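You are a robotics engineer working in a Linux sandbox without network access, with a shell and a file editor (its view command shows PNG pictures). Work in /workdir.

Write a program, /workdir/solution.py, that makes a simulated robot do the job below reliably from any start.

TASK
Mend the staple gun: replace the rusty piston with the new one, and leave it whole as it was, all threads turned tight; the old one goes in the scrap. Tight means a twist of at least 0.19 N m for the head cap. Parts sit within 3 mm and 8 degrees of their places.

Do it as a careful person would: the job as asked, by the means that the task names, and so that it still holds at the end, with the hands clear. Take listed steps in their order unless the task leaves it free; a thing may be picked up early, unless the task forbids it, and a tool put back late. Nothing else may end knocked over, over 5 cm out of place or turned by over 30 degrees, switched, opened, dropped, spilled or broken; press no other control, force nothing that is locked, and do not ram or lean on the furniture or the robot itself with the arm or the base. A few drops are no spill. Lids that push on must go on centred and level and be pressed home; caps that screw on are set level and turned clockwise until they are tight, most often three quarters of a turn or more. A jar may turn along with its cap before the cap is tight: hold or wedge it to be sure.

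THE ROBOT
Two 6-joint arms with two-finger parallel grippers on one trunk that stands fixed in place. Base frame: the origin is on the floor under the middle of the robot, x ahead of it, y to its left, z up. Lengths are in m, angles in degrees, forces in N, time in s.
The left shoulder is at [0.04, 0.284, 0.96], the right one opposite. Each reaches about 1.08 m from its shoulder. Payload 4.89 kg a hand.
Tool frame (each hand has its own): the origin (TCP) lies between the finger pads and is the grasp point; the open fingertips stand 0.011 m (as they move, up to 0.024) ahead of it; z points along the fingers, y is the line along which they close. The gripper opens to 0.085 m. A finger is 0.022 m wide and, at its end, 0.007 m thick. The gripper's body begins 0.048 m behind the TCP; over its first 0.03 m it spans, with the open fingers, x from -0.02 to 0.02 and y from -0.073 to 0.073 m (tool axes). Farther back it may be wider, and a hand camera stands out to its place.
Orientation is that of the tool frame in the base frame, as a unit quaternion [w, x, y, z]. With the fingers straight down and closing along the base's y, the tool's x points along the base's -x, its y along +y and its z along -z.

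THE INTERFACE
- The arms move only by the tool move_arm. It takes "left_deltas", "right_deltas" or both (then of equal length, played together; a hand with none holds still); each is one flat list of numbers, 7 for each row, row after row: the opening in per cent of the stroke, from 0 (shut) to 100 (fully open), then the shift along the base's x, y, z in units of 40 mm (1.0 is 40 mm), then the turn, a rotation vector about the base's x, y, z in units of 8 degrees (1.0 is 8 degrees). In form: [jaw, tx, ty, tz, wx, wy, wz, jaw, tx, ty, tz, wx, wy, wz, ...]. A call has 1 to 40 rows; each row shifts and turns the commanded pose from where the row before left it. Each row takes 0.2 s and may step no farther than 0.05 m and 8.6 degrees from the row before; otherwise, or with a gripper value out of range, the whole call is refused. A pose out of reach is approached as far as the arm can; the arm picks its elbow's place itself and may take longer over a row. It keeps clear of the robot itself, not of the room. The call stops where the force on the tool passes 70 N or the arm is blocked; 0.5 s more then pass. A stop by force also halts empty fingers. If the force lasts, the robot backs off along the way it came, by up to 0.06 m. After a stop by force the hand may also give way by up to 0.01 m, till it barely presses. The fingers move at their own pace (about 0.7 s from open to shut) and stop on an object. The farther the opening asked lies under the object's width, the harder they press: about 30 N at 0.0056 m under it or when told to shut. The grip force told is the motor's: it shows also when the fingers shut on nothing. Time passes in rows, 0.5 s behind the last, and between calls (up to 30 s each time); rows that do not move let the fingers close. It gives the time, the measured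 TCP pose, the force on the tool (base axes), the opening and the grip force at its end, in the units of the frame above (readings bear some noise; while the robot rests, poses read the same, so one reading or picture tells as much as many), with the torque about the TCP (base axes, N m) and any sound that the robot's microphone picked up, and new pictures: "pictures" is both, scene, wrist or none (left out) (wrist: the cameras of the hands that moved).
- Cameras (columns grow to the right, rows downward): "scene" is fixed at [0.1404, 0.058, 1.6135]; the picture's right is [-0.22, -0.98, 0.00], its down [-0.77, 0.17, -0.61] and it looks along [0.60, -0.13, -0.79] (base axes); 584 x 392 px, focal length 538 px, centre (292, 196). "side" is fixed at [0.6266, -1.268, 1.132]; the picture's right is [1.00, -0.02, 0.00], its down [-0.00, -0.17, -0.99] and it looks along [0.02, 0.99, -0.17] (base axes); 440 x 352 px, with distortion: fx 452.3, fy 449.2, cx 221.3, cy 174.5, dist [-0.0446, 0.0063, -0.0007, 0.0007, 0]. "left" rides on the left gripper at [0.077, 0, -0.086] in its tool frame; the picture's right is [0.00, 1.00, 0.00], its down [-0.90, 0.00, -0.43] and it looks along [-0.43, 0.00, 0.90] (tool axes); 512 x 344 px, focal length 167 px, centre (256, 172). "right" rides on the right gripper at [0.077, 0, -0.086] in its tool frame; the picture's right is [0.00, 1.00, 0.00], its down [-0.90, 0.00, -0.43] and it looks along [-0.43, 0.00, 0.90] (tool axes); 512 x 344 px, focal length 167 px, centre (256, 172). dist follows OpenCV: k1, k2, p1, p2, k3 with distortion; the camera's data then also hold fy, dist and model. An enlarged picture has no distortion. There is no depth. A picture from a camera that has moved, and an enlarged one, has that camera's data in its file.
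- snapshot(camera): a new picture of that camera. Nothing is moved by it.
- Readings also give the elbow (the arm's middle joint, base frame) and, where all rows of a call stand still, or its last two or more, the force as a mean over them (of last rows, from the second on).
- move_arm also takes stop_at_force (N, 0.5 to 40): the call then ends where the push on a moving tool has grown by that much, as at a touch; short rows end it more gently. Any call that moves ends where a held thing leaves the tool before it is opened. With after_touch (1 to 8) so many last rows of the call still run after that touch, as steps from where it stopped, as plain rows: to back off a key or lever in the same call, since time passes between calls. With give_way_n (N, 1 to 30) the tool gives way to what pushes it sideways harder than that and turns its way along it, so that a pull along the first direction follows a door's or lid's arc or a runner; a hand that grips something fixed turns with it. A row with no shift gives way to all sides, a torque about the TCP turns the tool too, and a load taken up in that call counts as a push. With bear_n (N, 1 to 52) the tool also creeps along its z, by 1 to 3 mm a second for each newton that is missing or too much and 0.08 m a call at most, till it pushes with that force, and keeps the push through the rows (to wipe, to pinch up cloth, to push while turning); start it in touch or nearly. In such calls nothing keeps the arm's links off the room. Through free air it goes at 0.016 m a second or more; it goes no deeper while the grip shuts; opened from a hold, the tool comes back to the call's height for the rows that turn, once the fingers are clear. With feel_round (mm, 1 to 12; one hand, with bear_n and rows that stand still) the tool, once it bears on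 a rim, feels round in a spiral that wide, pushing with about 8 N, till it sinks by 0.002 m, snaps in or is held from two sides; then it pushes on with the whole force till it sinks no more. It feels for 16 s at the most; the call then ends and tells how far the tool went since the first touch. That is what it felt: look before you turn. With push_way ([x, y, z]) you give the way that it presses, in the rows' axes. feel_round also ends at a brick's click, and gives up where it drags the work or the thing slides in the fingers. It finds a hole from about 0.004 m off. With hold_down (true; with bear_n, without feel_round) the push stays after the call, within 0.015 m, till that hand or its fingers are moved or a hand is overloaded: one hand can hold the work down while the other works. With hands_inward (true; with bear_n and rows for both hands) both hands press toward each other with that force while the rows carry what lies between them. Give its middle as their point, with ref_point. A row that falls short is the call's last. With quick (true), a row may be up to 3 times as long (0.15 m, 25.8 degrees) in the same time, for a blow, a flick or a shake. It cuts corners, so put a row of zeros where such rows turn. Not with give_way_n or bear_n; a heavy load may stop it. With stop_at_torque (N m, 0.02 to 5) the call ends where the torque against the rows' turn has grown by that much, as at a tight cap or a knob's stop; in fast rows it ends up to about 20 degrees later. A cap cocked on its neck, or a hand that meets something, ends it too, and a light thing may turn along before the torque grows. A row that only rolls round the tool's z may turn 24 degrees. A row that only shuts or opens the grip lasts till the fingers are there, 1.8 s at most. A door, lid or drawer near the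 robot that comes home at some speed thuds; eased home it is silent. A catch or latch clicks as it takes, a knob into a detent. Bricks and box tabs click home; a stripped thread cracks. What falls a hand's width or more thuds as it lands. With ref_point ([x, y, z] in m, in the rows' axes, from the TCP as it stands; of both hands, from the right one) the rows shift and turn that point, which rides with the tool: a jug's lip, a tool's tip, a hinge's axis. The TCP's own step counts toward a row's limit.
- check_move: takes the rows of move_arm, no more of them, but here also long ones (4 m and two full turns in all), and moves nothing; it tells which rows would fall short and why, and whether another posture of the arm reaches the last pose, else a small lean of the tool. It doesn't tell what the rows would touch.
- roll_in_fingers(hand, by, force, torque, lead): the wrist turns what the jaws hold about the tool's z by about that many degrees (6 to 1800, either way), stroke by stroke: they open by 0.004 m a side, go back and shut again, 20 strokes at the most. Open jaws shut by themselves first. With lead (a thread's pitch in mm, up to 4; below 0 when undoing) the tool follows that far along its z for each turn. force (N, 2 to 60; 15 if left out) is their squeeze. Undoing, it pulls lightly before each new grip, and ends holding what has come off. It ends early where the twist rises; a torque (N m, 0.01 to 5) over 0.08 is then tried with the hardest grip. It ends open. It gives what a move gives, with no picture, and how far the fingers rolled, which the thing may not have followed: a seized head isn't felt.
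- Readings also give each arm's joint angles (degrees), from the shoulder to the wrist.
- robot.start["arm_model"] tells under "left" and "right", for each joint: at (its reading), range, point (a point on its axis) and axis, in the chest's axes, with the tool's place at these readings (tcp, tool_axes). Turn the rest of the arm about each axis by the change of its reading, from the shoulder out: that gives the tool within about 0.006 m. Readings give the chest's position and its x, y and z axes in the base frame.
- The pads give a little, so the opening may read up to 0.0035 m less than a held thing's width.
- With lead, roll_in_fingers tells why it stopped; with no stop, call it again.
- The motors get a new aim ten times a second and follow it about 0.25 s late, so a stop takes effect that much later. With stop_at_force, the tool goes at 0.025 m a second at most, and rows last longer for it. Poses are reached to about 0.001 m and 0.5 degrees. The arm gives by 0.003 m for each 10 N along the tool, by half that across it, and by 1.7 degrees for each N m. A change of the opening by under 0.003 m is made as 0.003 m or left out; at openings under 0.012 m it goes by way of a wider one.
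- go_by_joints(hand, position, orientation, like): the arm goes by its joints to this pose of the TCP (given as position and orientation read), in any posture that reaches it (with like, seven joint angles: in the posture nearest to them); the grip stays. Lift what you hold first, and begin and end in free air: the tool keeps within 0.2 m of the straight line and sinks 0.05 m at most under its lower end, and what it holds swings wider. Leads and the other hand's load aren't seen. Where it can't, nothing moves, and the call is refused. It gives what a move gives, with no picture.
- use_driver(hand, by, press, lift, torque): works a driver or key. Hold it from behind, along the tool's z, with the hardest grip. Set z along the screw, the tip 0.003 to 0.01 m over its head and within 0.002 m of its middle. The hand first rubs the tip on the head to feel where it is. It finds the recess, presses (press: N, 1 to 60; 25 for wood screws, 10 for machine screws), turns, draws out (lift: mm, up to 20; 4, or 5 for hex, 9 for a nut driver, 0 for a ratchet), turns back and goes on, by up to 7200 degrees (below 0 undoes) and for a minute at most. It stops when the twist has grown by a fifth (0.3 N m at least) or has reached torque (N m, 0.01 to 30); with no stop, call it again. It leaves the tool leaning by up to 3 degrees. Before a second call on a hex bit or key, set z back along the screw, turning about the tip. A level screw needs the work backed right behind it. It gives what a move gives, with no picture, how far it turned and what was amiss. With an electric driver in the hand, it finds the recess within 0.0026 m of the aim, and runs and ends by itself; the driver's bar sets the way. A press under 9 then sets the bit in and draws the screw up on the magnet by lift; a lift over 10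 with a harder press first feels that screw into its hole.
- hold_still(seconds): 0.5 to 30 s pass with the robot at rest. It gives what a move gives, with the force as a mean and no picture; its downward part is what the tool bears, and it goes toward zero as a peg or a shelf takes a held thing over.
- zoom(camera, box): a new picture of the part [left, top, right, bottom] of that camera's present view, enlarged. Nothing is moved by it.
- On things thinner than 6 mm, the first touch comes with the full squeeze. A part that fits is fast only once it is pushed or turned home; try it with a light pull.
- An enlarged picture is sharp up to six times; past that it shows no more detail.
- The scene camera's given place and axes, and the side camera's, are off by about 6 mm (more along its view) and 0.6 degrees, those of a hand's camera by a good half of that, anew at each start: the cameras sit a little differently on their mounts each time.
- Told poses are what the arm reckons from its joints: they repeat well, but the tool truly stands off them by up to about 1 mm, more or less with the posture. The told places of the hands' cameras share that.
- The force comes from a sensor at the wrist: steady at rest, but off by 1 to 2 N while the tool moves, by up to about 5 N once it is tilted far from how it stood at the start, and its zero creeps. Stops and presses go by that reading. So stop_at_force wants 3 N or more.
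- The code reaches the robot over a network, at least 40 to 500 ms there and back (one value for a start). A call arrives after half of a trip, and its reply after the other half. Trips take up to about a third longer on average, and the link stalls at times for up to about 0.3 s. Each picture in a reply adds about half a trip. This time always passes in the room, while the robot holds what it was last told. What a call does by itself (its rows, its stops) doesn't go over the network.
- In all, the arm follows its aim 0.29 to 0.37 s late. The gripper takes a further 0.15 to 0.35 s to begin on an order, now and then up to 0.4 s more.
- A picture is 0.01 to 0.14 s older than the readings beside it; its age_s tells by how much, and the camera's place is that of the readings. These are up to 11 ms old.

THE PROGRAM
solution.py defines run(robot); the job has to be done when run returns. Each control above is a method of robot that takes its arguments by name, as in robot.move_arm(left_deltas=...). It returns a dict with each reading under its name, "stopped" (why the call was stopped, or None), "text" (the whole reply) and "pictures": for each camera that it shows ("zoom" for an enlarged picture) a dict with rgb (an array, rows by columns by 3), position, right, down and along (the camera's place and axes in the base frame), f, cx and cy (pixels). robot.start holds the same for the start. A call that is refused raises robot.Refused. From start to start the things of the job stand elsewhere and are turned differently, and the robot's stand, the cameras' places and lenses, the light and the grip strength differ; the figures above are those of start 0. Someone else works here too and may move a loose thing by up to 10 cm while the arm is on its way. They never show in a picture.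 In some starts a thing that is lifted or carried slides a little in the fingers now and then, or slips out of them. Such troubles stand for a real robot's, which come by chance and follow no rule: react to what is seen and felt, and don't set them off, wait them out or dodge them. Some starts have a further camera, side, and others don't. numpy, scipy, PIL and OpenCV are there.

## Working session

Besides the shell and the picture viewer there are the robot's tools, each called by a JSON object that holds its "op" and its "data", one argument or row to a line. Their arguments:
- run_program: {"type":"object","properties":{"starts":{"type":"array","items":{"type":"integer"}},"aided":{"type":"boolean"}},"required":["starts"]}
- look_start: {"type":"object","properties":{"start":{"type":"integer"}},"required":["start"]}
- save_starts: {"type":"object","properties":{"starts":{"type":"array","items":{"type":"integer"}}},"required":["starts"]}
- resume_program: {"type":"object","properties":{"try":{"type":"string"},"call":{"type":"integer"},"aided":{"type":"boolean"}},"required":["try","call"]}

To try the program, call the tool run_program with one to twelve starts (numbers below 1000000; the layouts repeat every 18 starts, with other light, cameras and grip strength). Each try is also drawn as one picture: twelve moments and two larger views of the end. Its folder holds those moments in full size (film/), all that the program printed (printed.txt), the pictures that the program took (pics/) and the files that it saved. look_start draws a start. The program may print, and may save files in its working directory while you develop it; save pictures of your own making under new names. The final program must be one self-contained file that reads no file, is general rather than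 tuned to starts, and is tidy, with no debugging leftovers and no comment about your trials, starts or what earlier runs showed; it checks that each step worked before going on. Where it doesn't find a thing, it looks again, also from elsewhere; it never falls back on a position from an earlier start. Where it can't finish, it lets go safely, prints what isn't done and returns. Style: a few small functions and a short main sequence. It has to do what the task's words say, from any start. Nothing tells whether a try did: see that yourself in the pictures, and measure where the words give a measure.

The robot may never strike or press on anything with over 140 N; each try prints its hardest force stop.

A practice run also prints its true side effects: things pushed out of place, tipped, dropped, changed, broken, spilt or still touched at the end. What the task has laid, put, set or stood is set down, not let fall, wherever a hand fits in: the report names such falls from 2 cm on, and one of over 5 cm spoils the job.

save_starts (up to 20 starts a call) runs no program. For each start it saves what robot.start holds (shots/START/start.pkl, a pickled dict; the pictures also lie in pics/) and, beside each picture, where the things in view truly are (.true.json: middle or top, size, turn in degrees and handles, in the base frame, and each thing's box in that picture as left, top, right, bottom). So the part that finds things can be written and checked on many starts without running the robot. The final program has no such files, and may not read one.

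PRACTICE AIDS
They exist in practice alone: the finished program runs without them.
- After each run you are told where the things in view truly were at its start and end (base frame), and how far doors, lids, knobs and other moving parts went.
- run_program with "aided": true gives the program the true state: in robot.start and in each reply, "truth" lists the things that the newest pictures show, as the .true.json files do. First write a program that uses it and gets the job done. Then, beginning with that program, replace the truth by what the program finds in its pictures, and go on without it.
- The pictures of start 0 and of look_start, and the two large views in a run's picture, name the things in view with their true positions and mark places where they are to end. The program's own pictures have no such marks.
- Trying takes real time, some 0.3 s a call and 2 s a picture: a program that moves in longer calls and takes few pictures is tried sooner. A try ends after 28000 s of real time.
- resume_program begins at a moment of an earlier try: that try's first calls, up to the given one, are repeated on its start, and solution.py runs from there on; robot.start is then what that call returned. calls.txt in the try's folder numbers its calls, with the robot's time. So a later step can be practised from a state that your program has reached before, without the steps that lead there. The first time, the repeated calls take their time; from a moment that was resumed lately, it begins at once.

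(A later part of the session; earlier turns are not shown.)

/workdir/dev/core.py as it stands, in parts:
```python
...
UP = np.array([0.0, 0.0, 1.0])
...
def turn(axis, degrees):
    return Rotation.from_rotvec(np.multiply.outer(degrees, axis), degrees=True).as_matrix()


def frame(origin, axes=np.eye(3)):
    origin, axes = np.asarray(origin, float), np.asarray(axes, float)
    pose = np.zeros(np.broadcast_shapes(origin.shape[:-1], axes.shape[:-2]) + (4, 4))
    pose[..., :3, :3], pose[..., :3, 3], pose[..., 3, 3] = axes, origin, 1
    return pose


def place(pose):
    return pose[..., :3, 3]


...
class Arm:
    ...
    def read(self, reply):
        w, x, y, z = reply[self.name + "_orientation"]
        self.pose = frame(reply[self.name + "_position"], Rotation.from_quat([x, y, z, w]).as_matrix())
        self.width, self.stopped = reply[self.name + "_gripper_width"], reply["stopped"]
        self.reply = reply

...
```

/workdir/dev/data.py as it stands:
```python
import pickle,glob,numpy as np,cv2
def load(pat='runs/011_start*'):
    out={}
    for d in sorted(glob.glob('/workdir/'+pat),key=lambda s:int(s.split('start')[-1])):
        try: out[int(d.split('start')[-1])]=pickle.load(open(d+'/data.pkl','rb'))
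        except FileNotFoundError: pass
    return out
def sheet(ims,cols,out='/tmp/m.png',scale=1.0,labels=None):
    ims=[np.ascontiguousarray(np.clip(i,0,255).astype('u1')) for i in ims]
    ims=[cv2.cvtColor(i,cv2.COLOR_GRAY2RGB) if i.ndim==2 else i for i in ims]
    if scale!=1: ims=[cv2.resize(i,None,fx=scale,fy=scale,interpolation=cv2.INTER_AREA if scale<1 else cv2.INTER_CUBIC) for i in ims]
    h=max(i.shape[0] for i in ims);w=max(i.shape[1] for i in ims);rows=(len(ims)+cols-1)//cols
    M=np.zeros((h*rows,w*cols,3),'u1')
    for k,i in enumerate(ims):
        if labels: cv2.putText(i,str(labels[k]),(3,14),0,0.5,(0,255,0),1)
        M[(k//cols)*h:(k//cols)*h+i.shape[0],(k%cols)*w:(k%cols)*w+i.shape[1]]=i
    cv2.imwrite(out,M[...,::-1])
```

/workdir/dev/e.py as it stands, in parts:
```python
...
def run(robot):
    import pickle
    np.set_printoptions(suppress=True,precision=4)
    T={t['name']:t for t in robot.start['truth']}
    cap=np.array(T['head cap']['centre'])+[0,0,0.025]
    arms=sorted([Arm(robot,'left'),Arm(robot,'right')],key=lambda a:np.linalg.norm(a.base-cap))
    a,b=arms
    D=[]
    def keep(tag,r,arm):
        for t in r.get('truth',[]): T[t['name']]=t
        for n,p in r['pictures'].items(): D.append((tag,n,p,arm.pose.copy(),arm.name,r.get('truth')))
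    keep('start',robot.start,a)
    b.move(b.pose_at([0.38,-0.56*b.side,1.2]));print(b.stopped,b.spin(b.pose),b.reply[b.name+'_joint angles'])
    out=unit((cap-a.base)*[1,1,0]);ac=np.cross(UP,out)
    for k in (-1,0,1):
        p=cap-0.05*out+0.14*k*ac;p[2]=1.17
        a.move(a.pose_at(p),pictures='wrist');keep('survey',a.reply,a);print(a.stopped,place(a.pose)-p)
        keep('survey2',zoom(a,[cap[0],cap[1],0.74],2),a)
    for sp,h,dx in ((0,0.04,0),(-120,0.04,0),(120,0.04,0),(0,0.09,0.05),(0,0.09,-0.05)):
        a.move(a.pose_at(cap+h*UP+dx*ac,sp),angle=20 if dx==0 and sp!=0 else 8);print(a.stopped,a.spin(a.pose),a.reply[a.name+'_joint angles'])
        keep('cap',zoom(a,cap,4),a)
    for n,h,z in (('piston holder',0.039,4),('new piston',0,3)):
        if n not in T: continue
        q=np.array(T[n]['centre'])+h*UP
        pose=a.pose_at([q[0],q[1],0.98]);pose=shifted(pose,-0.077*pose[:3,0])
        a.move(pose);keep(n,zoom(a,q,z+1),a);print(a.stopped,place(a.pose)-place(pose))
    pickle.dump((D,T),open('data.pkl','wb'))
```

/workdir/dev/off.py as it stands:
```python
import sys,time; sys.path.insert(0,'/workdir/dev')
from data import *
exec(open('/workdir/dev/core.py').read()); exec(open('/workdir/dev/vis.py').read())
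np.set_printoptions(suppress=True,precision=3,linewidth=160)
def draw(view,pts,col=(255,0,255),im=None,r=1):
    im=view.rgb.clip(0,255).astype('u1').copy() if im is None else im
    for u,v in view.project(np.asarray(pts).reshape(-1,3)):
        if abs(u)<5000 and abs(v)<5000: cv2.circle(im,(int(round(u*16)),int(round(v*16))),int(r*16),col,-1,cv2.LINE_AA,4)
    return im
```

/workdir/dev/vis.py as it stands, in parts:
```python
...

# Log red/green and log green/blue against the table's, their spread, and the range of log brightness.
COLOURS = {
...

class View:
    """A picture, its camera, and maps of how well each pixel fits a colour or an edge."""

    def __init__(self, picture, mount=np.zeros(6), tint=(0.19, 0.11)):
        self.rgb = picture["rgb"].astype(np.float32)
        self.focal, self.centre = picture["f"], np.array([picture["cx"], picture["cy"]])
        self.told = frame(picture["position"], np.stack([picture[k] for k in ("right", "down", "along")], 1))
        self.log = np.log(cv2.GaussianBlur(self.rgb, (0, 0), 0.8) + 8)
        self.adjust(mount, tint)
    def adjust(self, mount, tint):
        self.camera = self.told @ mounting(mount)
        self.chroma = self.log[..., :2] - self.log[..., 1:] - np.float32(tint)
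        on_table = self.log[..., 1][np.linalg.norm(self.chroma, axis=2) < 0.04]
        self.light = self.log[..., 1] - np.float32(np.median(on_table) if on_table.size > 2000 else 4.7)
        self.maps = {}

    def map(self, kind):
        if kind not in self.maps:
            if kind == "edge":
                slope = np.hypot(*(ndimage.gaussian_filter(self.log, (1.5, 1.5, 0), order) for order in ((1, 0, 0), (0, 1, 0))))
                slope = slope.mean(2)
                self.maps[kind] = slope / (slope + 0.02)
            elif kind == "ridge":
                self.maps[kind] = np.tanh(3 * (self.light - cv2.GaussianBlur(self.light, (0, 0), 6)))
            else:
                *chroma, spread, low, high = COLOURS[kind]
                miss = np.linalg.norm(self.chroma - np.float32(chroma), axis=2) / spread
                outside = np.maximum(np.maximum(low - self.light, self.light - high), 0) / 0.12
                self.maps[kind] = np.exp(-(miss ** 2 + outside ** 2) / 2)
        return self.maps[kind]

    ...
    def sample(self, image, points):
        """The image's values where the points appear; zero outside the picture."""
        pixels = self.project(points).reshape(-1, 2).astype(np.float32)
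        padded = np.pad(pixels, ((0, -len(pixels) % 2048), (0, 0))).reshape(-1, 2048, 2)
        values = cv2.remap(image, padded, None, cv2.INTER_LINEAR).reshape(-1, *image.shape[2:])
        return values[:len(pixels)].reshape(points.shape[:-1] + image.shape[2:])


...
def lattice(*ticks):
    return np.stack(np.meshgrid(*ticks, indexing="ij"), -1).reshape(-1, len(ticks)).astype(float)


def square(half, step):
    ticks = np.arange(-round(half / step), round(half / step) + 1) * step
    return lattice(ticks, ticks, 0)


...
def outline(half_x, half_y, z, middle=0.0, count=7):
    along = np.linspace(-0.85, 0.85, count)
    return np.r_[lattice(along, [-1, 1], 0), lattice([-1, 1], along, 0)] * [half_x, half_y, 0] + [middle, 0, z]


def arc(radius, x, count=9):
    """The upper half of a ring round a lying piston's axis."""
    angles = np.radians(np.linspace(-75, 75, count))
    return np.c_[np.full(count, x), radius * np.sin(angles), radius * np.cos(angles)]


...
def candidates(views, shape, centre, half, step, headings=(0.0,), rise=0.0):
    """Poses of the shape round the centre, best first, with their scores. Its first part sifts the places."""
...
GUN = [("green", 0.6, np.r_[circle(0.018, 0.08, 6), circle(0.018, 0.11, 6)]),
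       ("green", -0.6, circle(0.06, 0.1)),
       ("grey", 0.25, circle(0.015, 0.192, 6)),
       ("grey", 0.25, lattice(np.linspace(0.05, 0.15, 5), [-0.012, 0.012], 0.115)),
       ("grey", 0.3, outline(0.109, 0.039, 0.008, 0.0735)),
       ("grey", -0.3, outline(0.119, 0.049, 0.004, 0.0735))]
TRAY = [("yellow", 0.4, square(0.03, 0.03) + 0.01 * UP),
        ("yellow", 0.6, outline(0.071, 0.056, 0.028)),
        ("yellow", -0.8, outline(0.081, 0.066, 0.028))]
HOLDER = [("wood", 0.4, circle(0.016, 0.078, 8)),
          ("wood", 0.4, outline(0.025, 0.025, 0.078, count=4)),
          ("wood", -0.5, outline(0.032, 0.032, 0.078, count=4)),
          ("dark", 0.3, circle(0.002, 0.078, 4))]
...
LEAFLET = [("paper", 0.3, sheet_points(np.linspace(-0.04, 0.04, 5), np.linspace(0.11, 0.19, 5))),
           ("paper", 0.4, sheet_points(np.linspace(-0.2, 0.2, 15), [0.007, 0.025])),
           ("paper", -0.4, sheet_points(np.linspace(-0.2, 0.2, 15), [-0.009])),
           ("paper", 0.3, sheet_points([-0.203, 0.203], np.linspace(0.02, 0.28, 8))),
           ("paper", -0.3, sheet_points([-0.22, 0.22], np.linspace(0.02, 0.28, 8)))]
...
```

View /tmp/m.png

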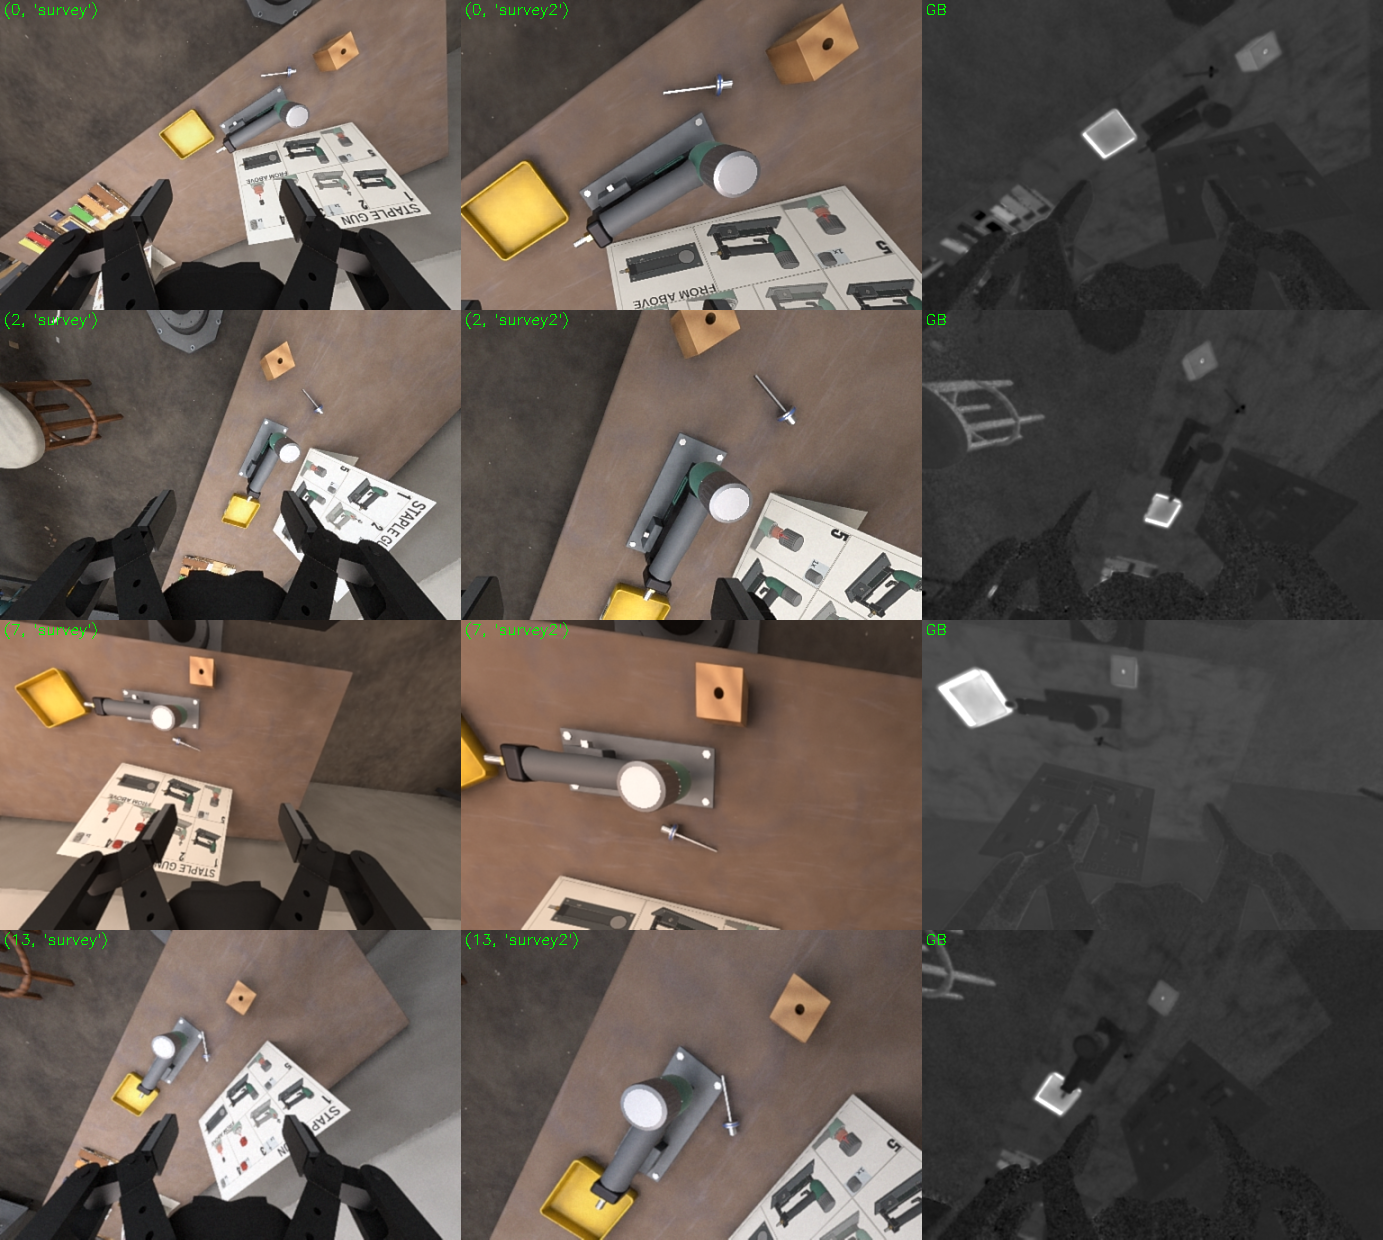

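```bash
cd /workdir; python3 - <<'E'
s=open('dev/vis.py').read()
a=s.index('# Log red/green');b=s.index('class View')
s=s[:a]+'''# Ranges of log red/green, log green/blue and log brightness, all against the table's.
COLOURS = {
    "table": ((-0.03, 0.03), (-0.03, 0.03), (-0.3, 0.35)),
    "grey": ((-0.22, -0.14), (-0.17, -0.1), (-0.7, 9)),
    "paper": ((-0.17, -0.1), (-0.09, -0.02), (0.3, 9)),
    "yellow": ((-0.15, 0.12), (0.45, 9), (-0.3, 9)),
    "wood": ((0.08, 0.2), (0.18, 0.35), (0.0, 9)),
    "green": ((-9, -0.36), (-0.08, 0.1), (-1.0, 9)),
    "blue": ((-9, -0.32), (-9, -0.3), (-1.2, 9)),
    "red": ((0.4, 9), (-0.1, 0.25), (-1.2, 9)),
    "rust": ((0.3, 0.7), (0.3, 0.7), (-1.6, 0.6)),
    "dark": ((-9, 9), (-9, 9), (-9, -0.6)),
}


'''+s[b:]
a=s.index('        self.chroma = ');b=s.index('        self.maps = {}')
s=s[:a]+'''        chroma = self.log[..., :2] - self.log[..., 1:] - np.float32(tint)
        on_table = self.log[..., 1][np.linalg.norm(chroma, axis=2) < 0.04]
        self.light = self.log[..., 1] - np.float32(np.median(on_table) if on_table.size > 2000 else 4.7)
        self.colour = np.dstack([chroma, self.light])
'''+s[b:]
a=s.index('                *chroma, spread');b=s.index('        return self.maps[kind]')
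s=s[:a]+'''                miss = (self.colour - np.clip(self.colour, *np.float32(COLOURS[kind]).T)) / np.float32([0.05, 0.05, 0.12])
                self.maps[kind] = np.exp(-(miss ** 2).sum(2) / 2)
'''+s[b:]
a=s.index('TRAY = ');b=s.index('HOLDER = ')
s=s[:a]+'''TRAY = [("yellow", 0.3, outline(0.05, 0.035, 0.006, count=3)),
        ("yellow", 0.7, outline(0.071, 0.056, 0.027)),
        ("yellow", -0.7, outline(0.08, 0.065, 0.03))]
LYING = [("blue", 0.6, arc(0.0135, 0) + 0.0139 * UP),
         ("ridge", 0.4, lattice(np.linspace(0.012, 0.074, 16), 0, 0) @ turn([0, 1, 0], -7) + 0.017 * UP),
         ("grey", 0.2, lattice([-0.01, -0.016], [-0.004, 0, 0.004], 0.02))]
'''+s[b:]
s+='''

def table_tint(views, gun):
    spots = place(gun) + square(0.18, 0.01)
    colours = np.concatenate([view.sample(view.log, spots) for view in views])
    return np.median(colours[:, :2] - colours[:, 1:], 0)
'''
open('dev/vis.py','w').write(s)
E
cat > /tmp/v5.py <<'E'
exec(open('/workdir/dev/off.py').read())
A=load();M=pickle.load(open('/workdir/dev/mounts.pkl','rb'))
def yaw(p): return np.degrees(np.arctan2(p[1,0],p[0,0]))
def rep(F,c,y,mod):
    p,s=F[0]
    far=[f[1] for f in F if np.linalg.norm(place(f[0])-place(p))>0.04]
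    return '%4.1f %3.0f %.2f/%.2f |'%(np.linalg.norm(place(p)[:2]-np.array(c)[:2])*1000,(yaw(p)-y+mod/2)%mod-mod/2,s,max(far or [0]))
TI={}
for s,(D,T) in A.items():
    cap=np.array(T['head cap']['centre']);g=np.r_[cap[:2],0.74]
    vs=[View(d[2],M[s]) for d in D if d[0]=='survey']
    t=time.time()
    tint=table_tint(vs,frame(g));TI[s]=tint
    for v in vs: v.adjust(M[s],tint)
    v2=[View(d[2],M[s],tint) for d in D if d[0]=='survey2']
    o=[rep(candidates(vs,GUN,g,0.05,0.005,np.arange(0,360,10)),cap,T['head cap']['yaw'],360)]
    o.append(rep(candidates(vs,TRAY,g,0.6,0.01,np.arange(0,180,15)),T['scrap']['top'],T['scrap']['yaw'],180))
    o.append(rep(candidates(vs,HOLDER,g,0.45,0.005,np.arange(0,90,15)),T['piston holder']['centre'],T['piston holder']['yaw'],90))
    for vv in (vs,v2,[View(d[2],M[s],tint) for d in D if d[0]=='new piston']):
        o.append(rep(candidates(vv,LYING,g,0.4,0.002,np.arange(0,360,6)),T['new piston']['centre'],T['new piston']['yaw']-90,360))
    F=candidates(vs,LEAFLET,g,0.6,0.02,np.arange(0,360,10));o.append('%.2f %.0f'%(F[0][1],yaw(F[0][0])))
    print('%2d'%s,*o,'%.1fs'%(time.time()-t))
pickle.dump(TI,open('/workdir/dev/tints.pkl','wb'))
for s in range(18):
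    S=pickle.load(open(f'/workdir/shots/{s}/start.pkl','rb'))
    F=candidates([View(S['pictures'][n]) for n in ('scene','left','right')],GUN,np.array([0.65,0,0.74]),0.7,0.008,np.arange(0,360,15))
    print('%d %.2f/%.2f'%(s,F[0][1],max([f[1] for f in F if np.linalg.norm(place(f[0])-place(F[0][0]))>0.04] or [0])),place(F[0][0])[:2],end=' ')
E
python3 /tmp/v5.py
```

```text
 0  4.3   1 0.88/0.00 |  2.8  -1 0.86/0.27 |  0.4   0 0.96/0.00 | 21.2   0 0.49/0.44 | 27.3  -1 0.72/0.38 | 27.6  -1 1.13/0.00 | 0.90 -62 2.3s
 1  6.1   2 0.90/0.00 |  6.8  -0 0.87/0.00 |  1.8  -2 0.94/0.00 | 226.3  41 0.41/0.39 | 28.3 180 0.77/0.41 | 28.8 180 1.13/0.00 | 0.76 -88 2.1s
 2  2.4   1 0.84/0.00 |  3.4   1 0.75/0.31 |  1.3   0 0.97/0.00 | 22.4 179 0.42/0.38 | 28.9 180 0.67/0.35 | 29.1 180 1.14/0.00 | 0.77 -35 2.1s
 4  3.3   1 0.92/0.00 |  1.1  -0 0.81/0.00 |  2.4  -7 0.85/0.00 | 20.7 179 0.51/0.42 | 28.9 179 0.72/0.41 | 29.2 -179 1.17/0.47 | 0.84 -65 2.6s
 5  2.5   0 0.70/0.00 |  2.3  -0 0.71/0.38 |  1.4   1 0.70/0.00 | 274.0  22 0.35/0.00 | 26.7 179 0.49/0.36 | 28.1 178 1.09/0.42 | 0.79 -40 2.4s
 6  2.6   1 0.88/0.00 |  4.1   0 0.63/0.00 |  1.9   4 0.91/0.00 | 24.9 -180 0.51/0.39 | 27.7 -179 0.59/0.36 | 27.5 -180 1.14/0.00 | 0.83 -29 2.8s
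 7  2.7   1 0.89/0.00 |  5.9   0 0.81/0.00 |  0.4  -1 0.90/0.00 | 90.4  29 0.38/0.00 | 27.0 178 0.43/0.37 | 27.8 -180 1.11/0.00 | 0.80 -99 2.2s
 8  4.1   1 0.92/0.00 |  1.9   0 0.79/0.00 |  1.8   1 0.99/0.00 | 56.6 -180 0.52/0.00 | 27.7 -179 0.71/0.00 | 27.9 179 1.17/0.00 | 0.84 -58 2.5s
 9  2.0   0 0.73/0.00 |  6.2  -1 0.63/0.21 |  8.2 -20 0.50/0.00 | 682.1 -86 0.40/0.00 | 344.8 -143 0.39/0.35 | 27.9 180 1.10/0.37 | 0.85 -88 2.2s
13  5.9   1 0.80/0.00 |  2.8   0 0.70/0.00 |  2.3   1 0.98/0.00 | 166.3 138 0.38/0.00 | 29.0 179 0.43/0.34 | 29.6 179 1.10/0.37 | 0.85 -44 2.4s
15  2.7   1 0.92/0.55 |  2.5  -3 0.69/0.31 |  2.0   0 0.98/0.00 | 241.3 -29 0.41/0.39 | 27.8 179 0.65/0.37 | 27.9 179 1.15/0.00 | 0.75 -45 2.6s
17  3.6   1 0.90/0.00 |  3.8   1 0.54/0.23 |  2.1  -8 0.70/0.00 | 250.1  67 0.39/0.00 | 29.4 180 0.73/0.39 | 29.2 180 1.15/0.00 | 0.65 -72 2.4s
0 0.86/0.56 [0.648 0.   ] 1 0.99/0.67 [ 0.506 -0.36 ] 2 1.00/0.00 [0.716 0.141] 3 0.93/0.00 [ 0.649 -0.002] 4 0.95/0.50 [ 0.645 -0.004] 5 0.91/0.49 [0.646 0.003] 6 1.06/0.58 [0.65  0.142] 7 0.75/0.00 [0.405 0.19 ] 8 0.96/0.50 [ 0.717 -0.006] 9 0.89/0.51 [ 0.455 -0.412] 10 0.88/0.53 [ 0.509 -0.369] 11 0.87/0.00 [ 0.554 -0.313] 12 0.97/0.67 [ 0.685 -0.041] 13 0.92/0.70 [0.649 0.066] 14 0.75/0.61 [ 0.722 -0.003] 15 0.83/0.46 [ 0.644 -0.002] 16 0.77/0.00 [ 0.454 -0.304] 17 0.77/0.53 [ 0.402 -0.409] 
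```

```bash
cd /workdir; python3 - <<'E'
import pickle
S=pickle.load(open('shots/0/start.pkl','rb'))
m=S['arm_model']['right']
print({k:(v if k in('range','at') else '..') for k,v in m.items()})
print([k for k in S.keys()])
E
cat dev/lib0.py | head -60; for r in 004 006 008; do echo == $r; head -c 1500 runs/${r}_start0/printed.txt; done; head -5 runs/008_start0/calls.txt | cut -c1-300
```

```text
{'at': [2.48, 8.14, 0.0, 79.94, 88.08, 89.96, 2.47], 'range': [[-170.0, 170.0], [-95.0, 112.0], [0.0, 0.0], [2.0, 164.0], [-66.0, 273.0], [-170.0, 170.0], [-175.0, 175.0]], 'point': '..', 'axis': '..', 'slides': '..', 'tcp': '..', 'tool_axes': '..'}
['stopped', 'text', 'time', 'left_position', 'left_orientation', 'left_wrist_force', 'left_moment', 'left_gripper_width', 'left_grasp_force', 'left_joint angles', 'left_elbow', 'right_position', 'right_orientation', 'right_wrist_force', 'right_moment', 'right_gripper_width', 'right_grasp_force', 'right_joint angles', 'right_elbow', 'chest position', 'chest axes', 'pictures', 'arm_model']
import numpy as np, json
from scipy.spatial.transform import Rotation as Rot
def down(yaw): return Rot.from_euler('z',yaw,degrees=True)*Rot.from_quat([0,1,0,0])
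def quatR(q): return Rot.from_quat([q[1],q[2],q[3],q[0]])
class Arm:
    def __init__(s,robot,name):
        s.robot=robot;s.name=name;s.r=robot.start;s.jaw=100
        if name+'_position' in robot.start: s.take(robot.start)
    def take(s,r):
        s.r=r;n=s.name
        s.p=np.array(r[n+'_position']);s.R=quatR(r[n+'_orientation']);s.F=np.array(r[n+'_wrist_force']);s.M=np.array(r[n+'_moment']);s.w=r[n+'_gripper_width']
        return r
    def show(s,tag=''):
        r=s.r
        print(tag,'t',r.get('time'),'p',s.p,'yaw',np.round((s.R*down(0).inv()).as_rotvec(degrees=True),1),'F',s.F,'M',s.M,'w',s.w,'g',r[s.name+'_grasp_force'],'stop',r['stopped'],[l for l in r['text'].split('\n') if not l.startswith(('left','right','time','chest','stopped'))])
    def rows(s,p,R,jaw,step=0.04,turn=8):
        d=np.array(p)-s.p; w=(R*s.R.inv()).as_rotvec(degrees=True)
        n=int(max(1,np.ceil(np.linalg.norm(d)/step),np.ceil(np.linalg.norm(w)/turn)))
        return [[jaw,*(d/n/0.04),*(w/n/8)]]*n
    def send(s,rows,**k):
        for i in range(0,len(rows),40):
            r=s.take(s.robot.move_arm(**{s.name+'_deltas':[float(x) for row in rows[i:i+40] for x in row]},**k))
            if r['stopped']: break
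        return r
    def go(s,p=None,R=None,jaw=None,step=0.04,turn=8,**k):
        if jaw is not None: s.jaw=jaw
        return s.send(s.rows(s.p if p is None else p,s.R if R is None else R,s.jaw,step,turn),**k)
    def by(s,d,**k): return s.go(s.p+np.array(d),**k)
    def grip(s,jaw,**k):
        s.jaw=jaw; return s.send([[jaw,0,0,0,0,0,0]],**k)
    def look(s,pt,z=4):
        c=s.p+s.R.apply([0.077,0,-0.086]); d=np.array(pt)-c
        x=d@s.R.apply([0,1,0]);y=d@s.R.apply([-0.903,0,-0.43]);zz=d@s.R.apply([-0.43,0,0.903])
        u,v=256+166.8*x/zz,172+166.8*y/zz
        return s.robot.zoom(camera=s.name,box=[float(max(0,u-256/z)),float(max(0,v-172/z)),float(min(512,u+256/z)),float(min(344,v+172/z))])
def scene_zoom(robot,pic,pt,z=6,cam='scene'):
    d=np.array(pt)-pic['position'];zz=d@pic['along'];u=pic['cx']+pic['f']*(d@pic['right'])/zz;v=pic['cy']+pic['f']*(d@pic['down'])/zz
    h,w=pic['rgb'].shape[:2]
    return robot.zoom(camera=cam,box=[float(u-w/2/z),float(v-h/2/z),float(u+w/2/z),float(v+h/2/z)])
def truth(r):
    for t in r.get('truth',[]): print('   T',t)
== 004
 t 83.2 p [ 6.497e-01 -6.000e-04  9.175e-01] yaw [0.5 0.  0. ] F [ 0.6 -0.2 -0.1] M [ 0.01  0.1  -0.01] w 0.0644 g 0.1 stop None ['fingers rolled: -180.0', 'strokes: 3']
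[{'name': 'head cap', 'centre': [0.649, -0.001, 0.909], 'size': [0.052, 0.051, 0.05], 'yaw': 129.0, 'tilt': 0, 'foot_top_z': [0.884, 0.934]}]
 t 106.7 p [ 6.495e-01 -4.000e-04  9.184e-01] yaw [ 0.5  0.  -0.1] F [ 0.6 -0.7  0.6] M [ 0.11  0.11 -0.01] w 0.0644 g 0.2 stop None ['fingers rolled: -180.0', 'strokes: 3']
[{'name': 'head cap', 'centre': [0.649, -0.001, 0.91], 'size': [0.052, 0.051, 0.05], 'yaw': -51.0, 'tilt': 0, 'foot_top_z': [0.885, 0.935]}]
 t 130.6 p [ 6.496e-01 -3.000e-04  9.191e-01] yaw [0.5 0.  0.3] F [0.8 0.5 0.3] M [-0.09  0.11 -0.01] w 0.0644 g 0.1 stop None ['fingers rolled: -180.0', 'strokes: 3']
[{'name': 'head cap', 'centre': [0.649, -0.001, 0.911], 'size': [0.052, 0.051, 0.05], 'yaw': 129.0, 'tilt': 0, 'foot_top_z': [0.886, 0.936]}]
 t 154.0 p [ 6.494e-01 -4.000e-04  9.205e-01] yaw [ 0.5 -0.2  0.2] F [ 1.   0.2 -0.4] M [-0.04  0.15 -0.02] w 0.0644 g 0.0 stop None ['fingers rolled: -180.0', 'strokes: 3']
[{'name': 'head cap', 'centre': [0.649, -0.001, 0.912], 'size': [0.052, 0.051, 0.05], 'yaw': -51.0, 'tilt': 0, 'foot_top_z': [0.887, 0.936]}]
 t 179.3 p [ 6.499e-01 -5.000e-04  9.211e-01] yaw [ 0.5 -0.3  0.2] F [ 0.2 -0.1  1.1] M [0.01 0.03 0.  ] w 0.0648 g 0.1 stop None ['fingers rolled: -180.0', 'strokes: 3']
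[{'name': 'head cap', 'centre': [0.649, -0.001, 0.912], 'size': [0.052, 0.05== 006
 t 246.3 p [ 0.6493 -0.0015  0.9155] yaw [ -0.1   0.  -44.8] F [0.8 0.3 0.2] M [-0.04  0.12 -0.01] w 0.0339 g 0.1 stop None []
stem t 247.8 p [ 0.6493 -0.0015  0.9155] yaw [  0.4   0.  -45.3] F [ 1.7 -0.3 -0.2] M [0.03 0.27 0.  ] w 0.014 g 29.9 stop None []
 t 248.8 p [ 0.6495 -0.0011  0.9206] yaw [  0.4   0.  -45.3] F [0.9 0.2 0.6] M [-0.05  0.13 -0.04] w 0.014 g 29.4 stop None []
 t 249.9 p [ 0.6494 -0.0011  0.9255] yaw [  0.4   0.  -45.3] F [ 0.6 -0.1 -0.1] M [ 0.    0.1  -0.03] w 0.014 g 30.2 stop None []
 t 251.0 p [ 0.6494 -0.001   0.9306] yaw [  0.4   0.  -45.3] F [ 1.2 -0.2  0. ] M [ 0.05  0.18 -0.03] w 0.014 g 29.6 stop None []
 t 252.1 p [ 0.6495 -0.0011  0.9357] yaw [  0.4   0.  -45.3] F [ 1.1 -0.4  0.3] M [ 0.05  0.16 -0.02] w 0.014 g 29.9 stop None []
 t 254.9 p [ 6.4920e-01 -7.0000e-04  1.0353e+00] yaw [  0.4   0.  -45.3] F [0.1 0.4 0.3] M [-0.07  0.03 -0.03] w 0.014 g 29.6 stop None []
   T {'name': 'new piston', 'centre': [0.561, -0.024, 0.75], 'size': [0.027, 0.027, 0.098], 'yaw': 20.0, 'tilt': 83, 'foot_top_z': [0.728, 0.772]}
   T {'name': 'head valve', 'centre': [0.501, 0.249, 0.753], 'size': [0.034, 0.034, 0.027], 'yaw': -45.0, 'tilt': 0, 'foot_top_z': [0.74, 0.767]}
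   T {'name': 'valve spring', 'centre': [0.5, 0.249, 0.768], 'size': [0.016, 0.016, 0.016], 'yaw': -45.0, 'tilt': 0, 'foot_top_z': [0.76, 0.776]}
   T {'name': 'head cap', 'centre': [0.601, 0.199, 0.765], 'size': [0.052, 0.051, 0.05], 'yaw': 82.0, 'tilt': 0, 'foot_top_z': [0.74, 0.79]}
   T {== 008
 t 3.9 p [ 0.6197 -0.4501  0.9996] yaw [0.2 0.  0. ] F [-0.3  0.   0.1] M [-0.02 -0.03 -0.01] w 0.0851 g 0.0 stop None []
 t 7.1 p [ 0.6208 -0.4502  0.9997] yaw [-0.  -0.3 90.3] F [ 0.3 -0.1 -0.4] M [0.03 0.04 0.01] w 0.0851 g 0.1 stop None []
 t 8.0 p [ 0.6207 -0.4502  0.9998] yaw [-0.1 -0.3 90.2] F [ 0.3  0.1 -0.3] M [-0.01  0.04  0.02] w 0.0851 g 0.0 stop None []
 t 9.6 p [ 0.6207 -0.4502  0.9997] yaw [-0.1 -0.3 90.2] F [ 0.2  0.1 -0.2] M [-0.01  0.03  0.01] w 0.0511 g 0.1 stop None []
 t 11.2 p [ 0.6207 -0.4502  0.9997] yaw [-0.1 -0.3 90.2] F [ 0.2  0.2 -0.4] M [-0.02  0.04  0.  ] w 0.0304 g 0.0 stop None []
 t 12.8 p [ 0.6207 -0.4502  0.9997] yaw [-0.1 -0.3 90.2] F [ 0.3  0.  -0.2] M [0.01 0.04 0.02] w 0.0 g 22.1 stop None []
 t 16.0 p [ 0.6201 -0.4496  0.9998] yaw [ 0.   0.  -0.3] F [ 0.4 -0.8  0. ] M [0.13 0.05 0.02] w 0.0 g 22.2 stop None []
[ 1.5 -1.6  7.7] [ 0.4 -0.  -0.2] [ 0.   0.  -0.2]
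[ 1.3 -6.4  4.3] [-0.2 -0.1 -0. ] [ 0.   0.  -0.2]
[15.6 11.4 -8.4] [ 0.2 -0.6 -0.2] [-0.1  0.1 -0.2]
[-15.2  -7.5   0.5] [ 0.2 -0.3  0. ] [ 0.   0.  -0.2]
[-1.2 -0.1 -0.6] [0.4 0.5 0.7] [ 0.   0.  -0.2]
[-0.4 -0.3 -0.2] [ 0.6 -0.3 -0.3] [ 0.   0.  -0.2]
[ 0.2  0.5 -0.1] [ 0.6 -0.  -0.3] [ 0.   0.  -0.2]
[ 0.7 -0.3  0.2] [-0.1  0.3 -0.5] [ 0.   0.  -0.2]
[ 0.5  0.  -0.4] [ 0.6  0.3 -0.1] [ 0.   0.  -0.2]
[-0.5 -0.2  0.1] [-0.3 -0.3 -0.1] [ 0.   0.  -0.2]
[-12.1  -2.5  -1.9] [ 0.2 -0.4 -0.7] [ 0.   0.  -0.2]
[6.5 2.6 4.3] [-0.1  0.   0.1] [-0.1  0.1 -0.2]
[-7.8 -1.6  9.4] [0.3 0.2 1 1.9 s move_arm
2 3.9 s move_arm
3 4.0 s zoom
4 7.1 s move_arm
5 8.0 s move_arm
```

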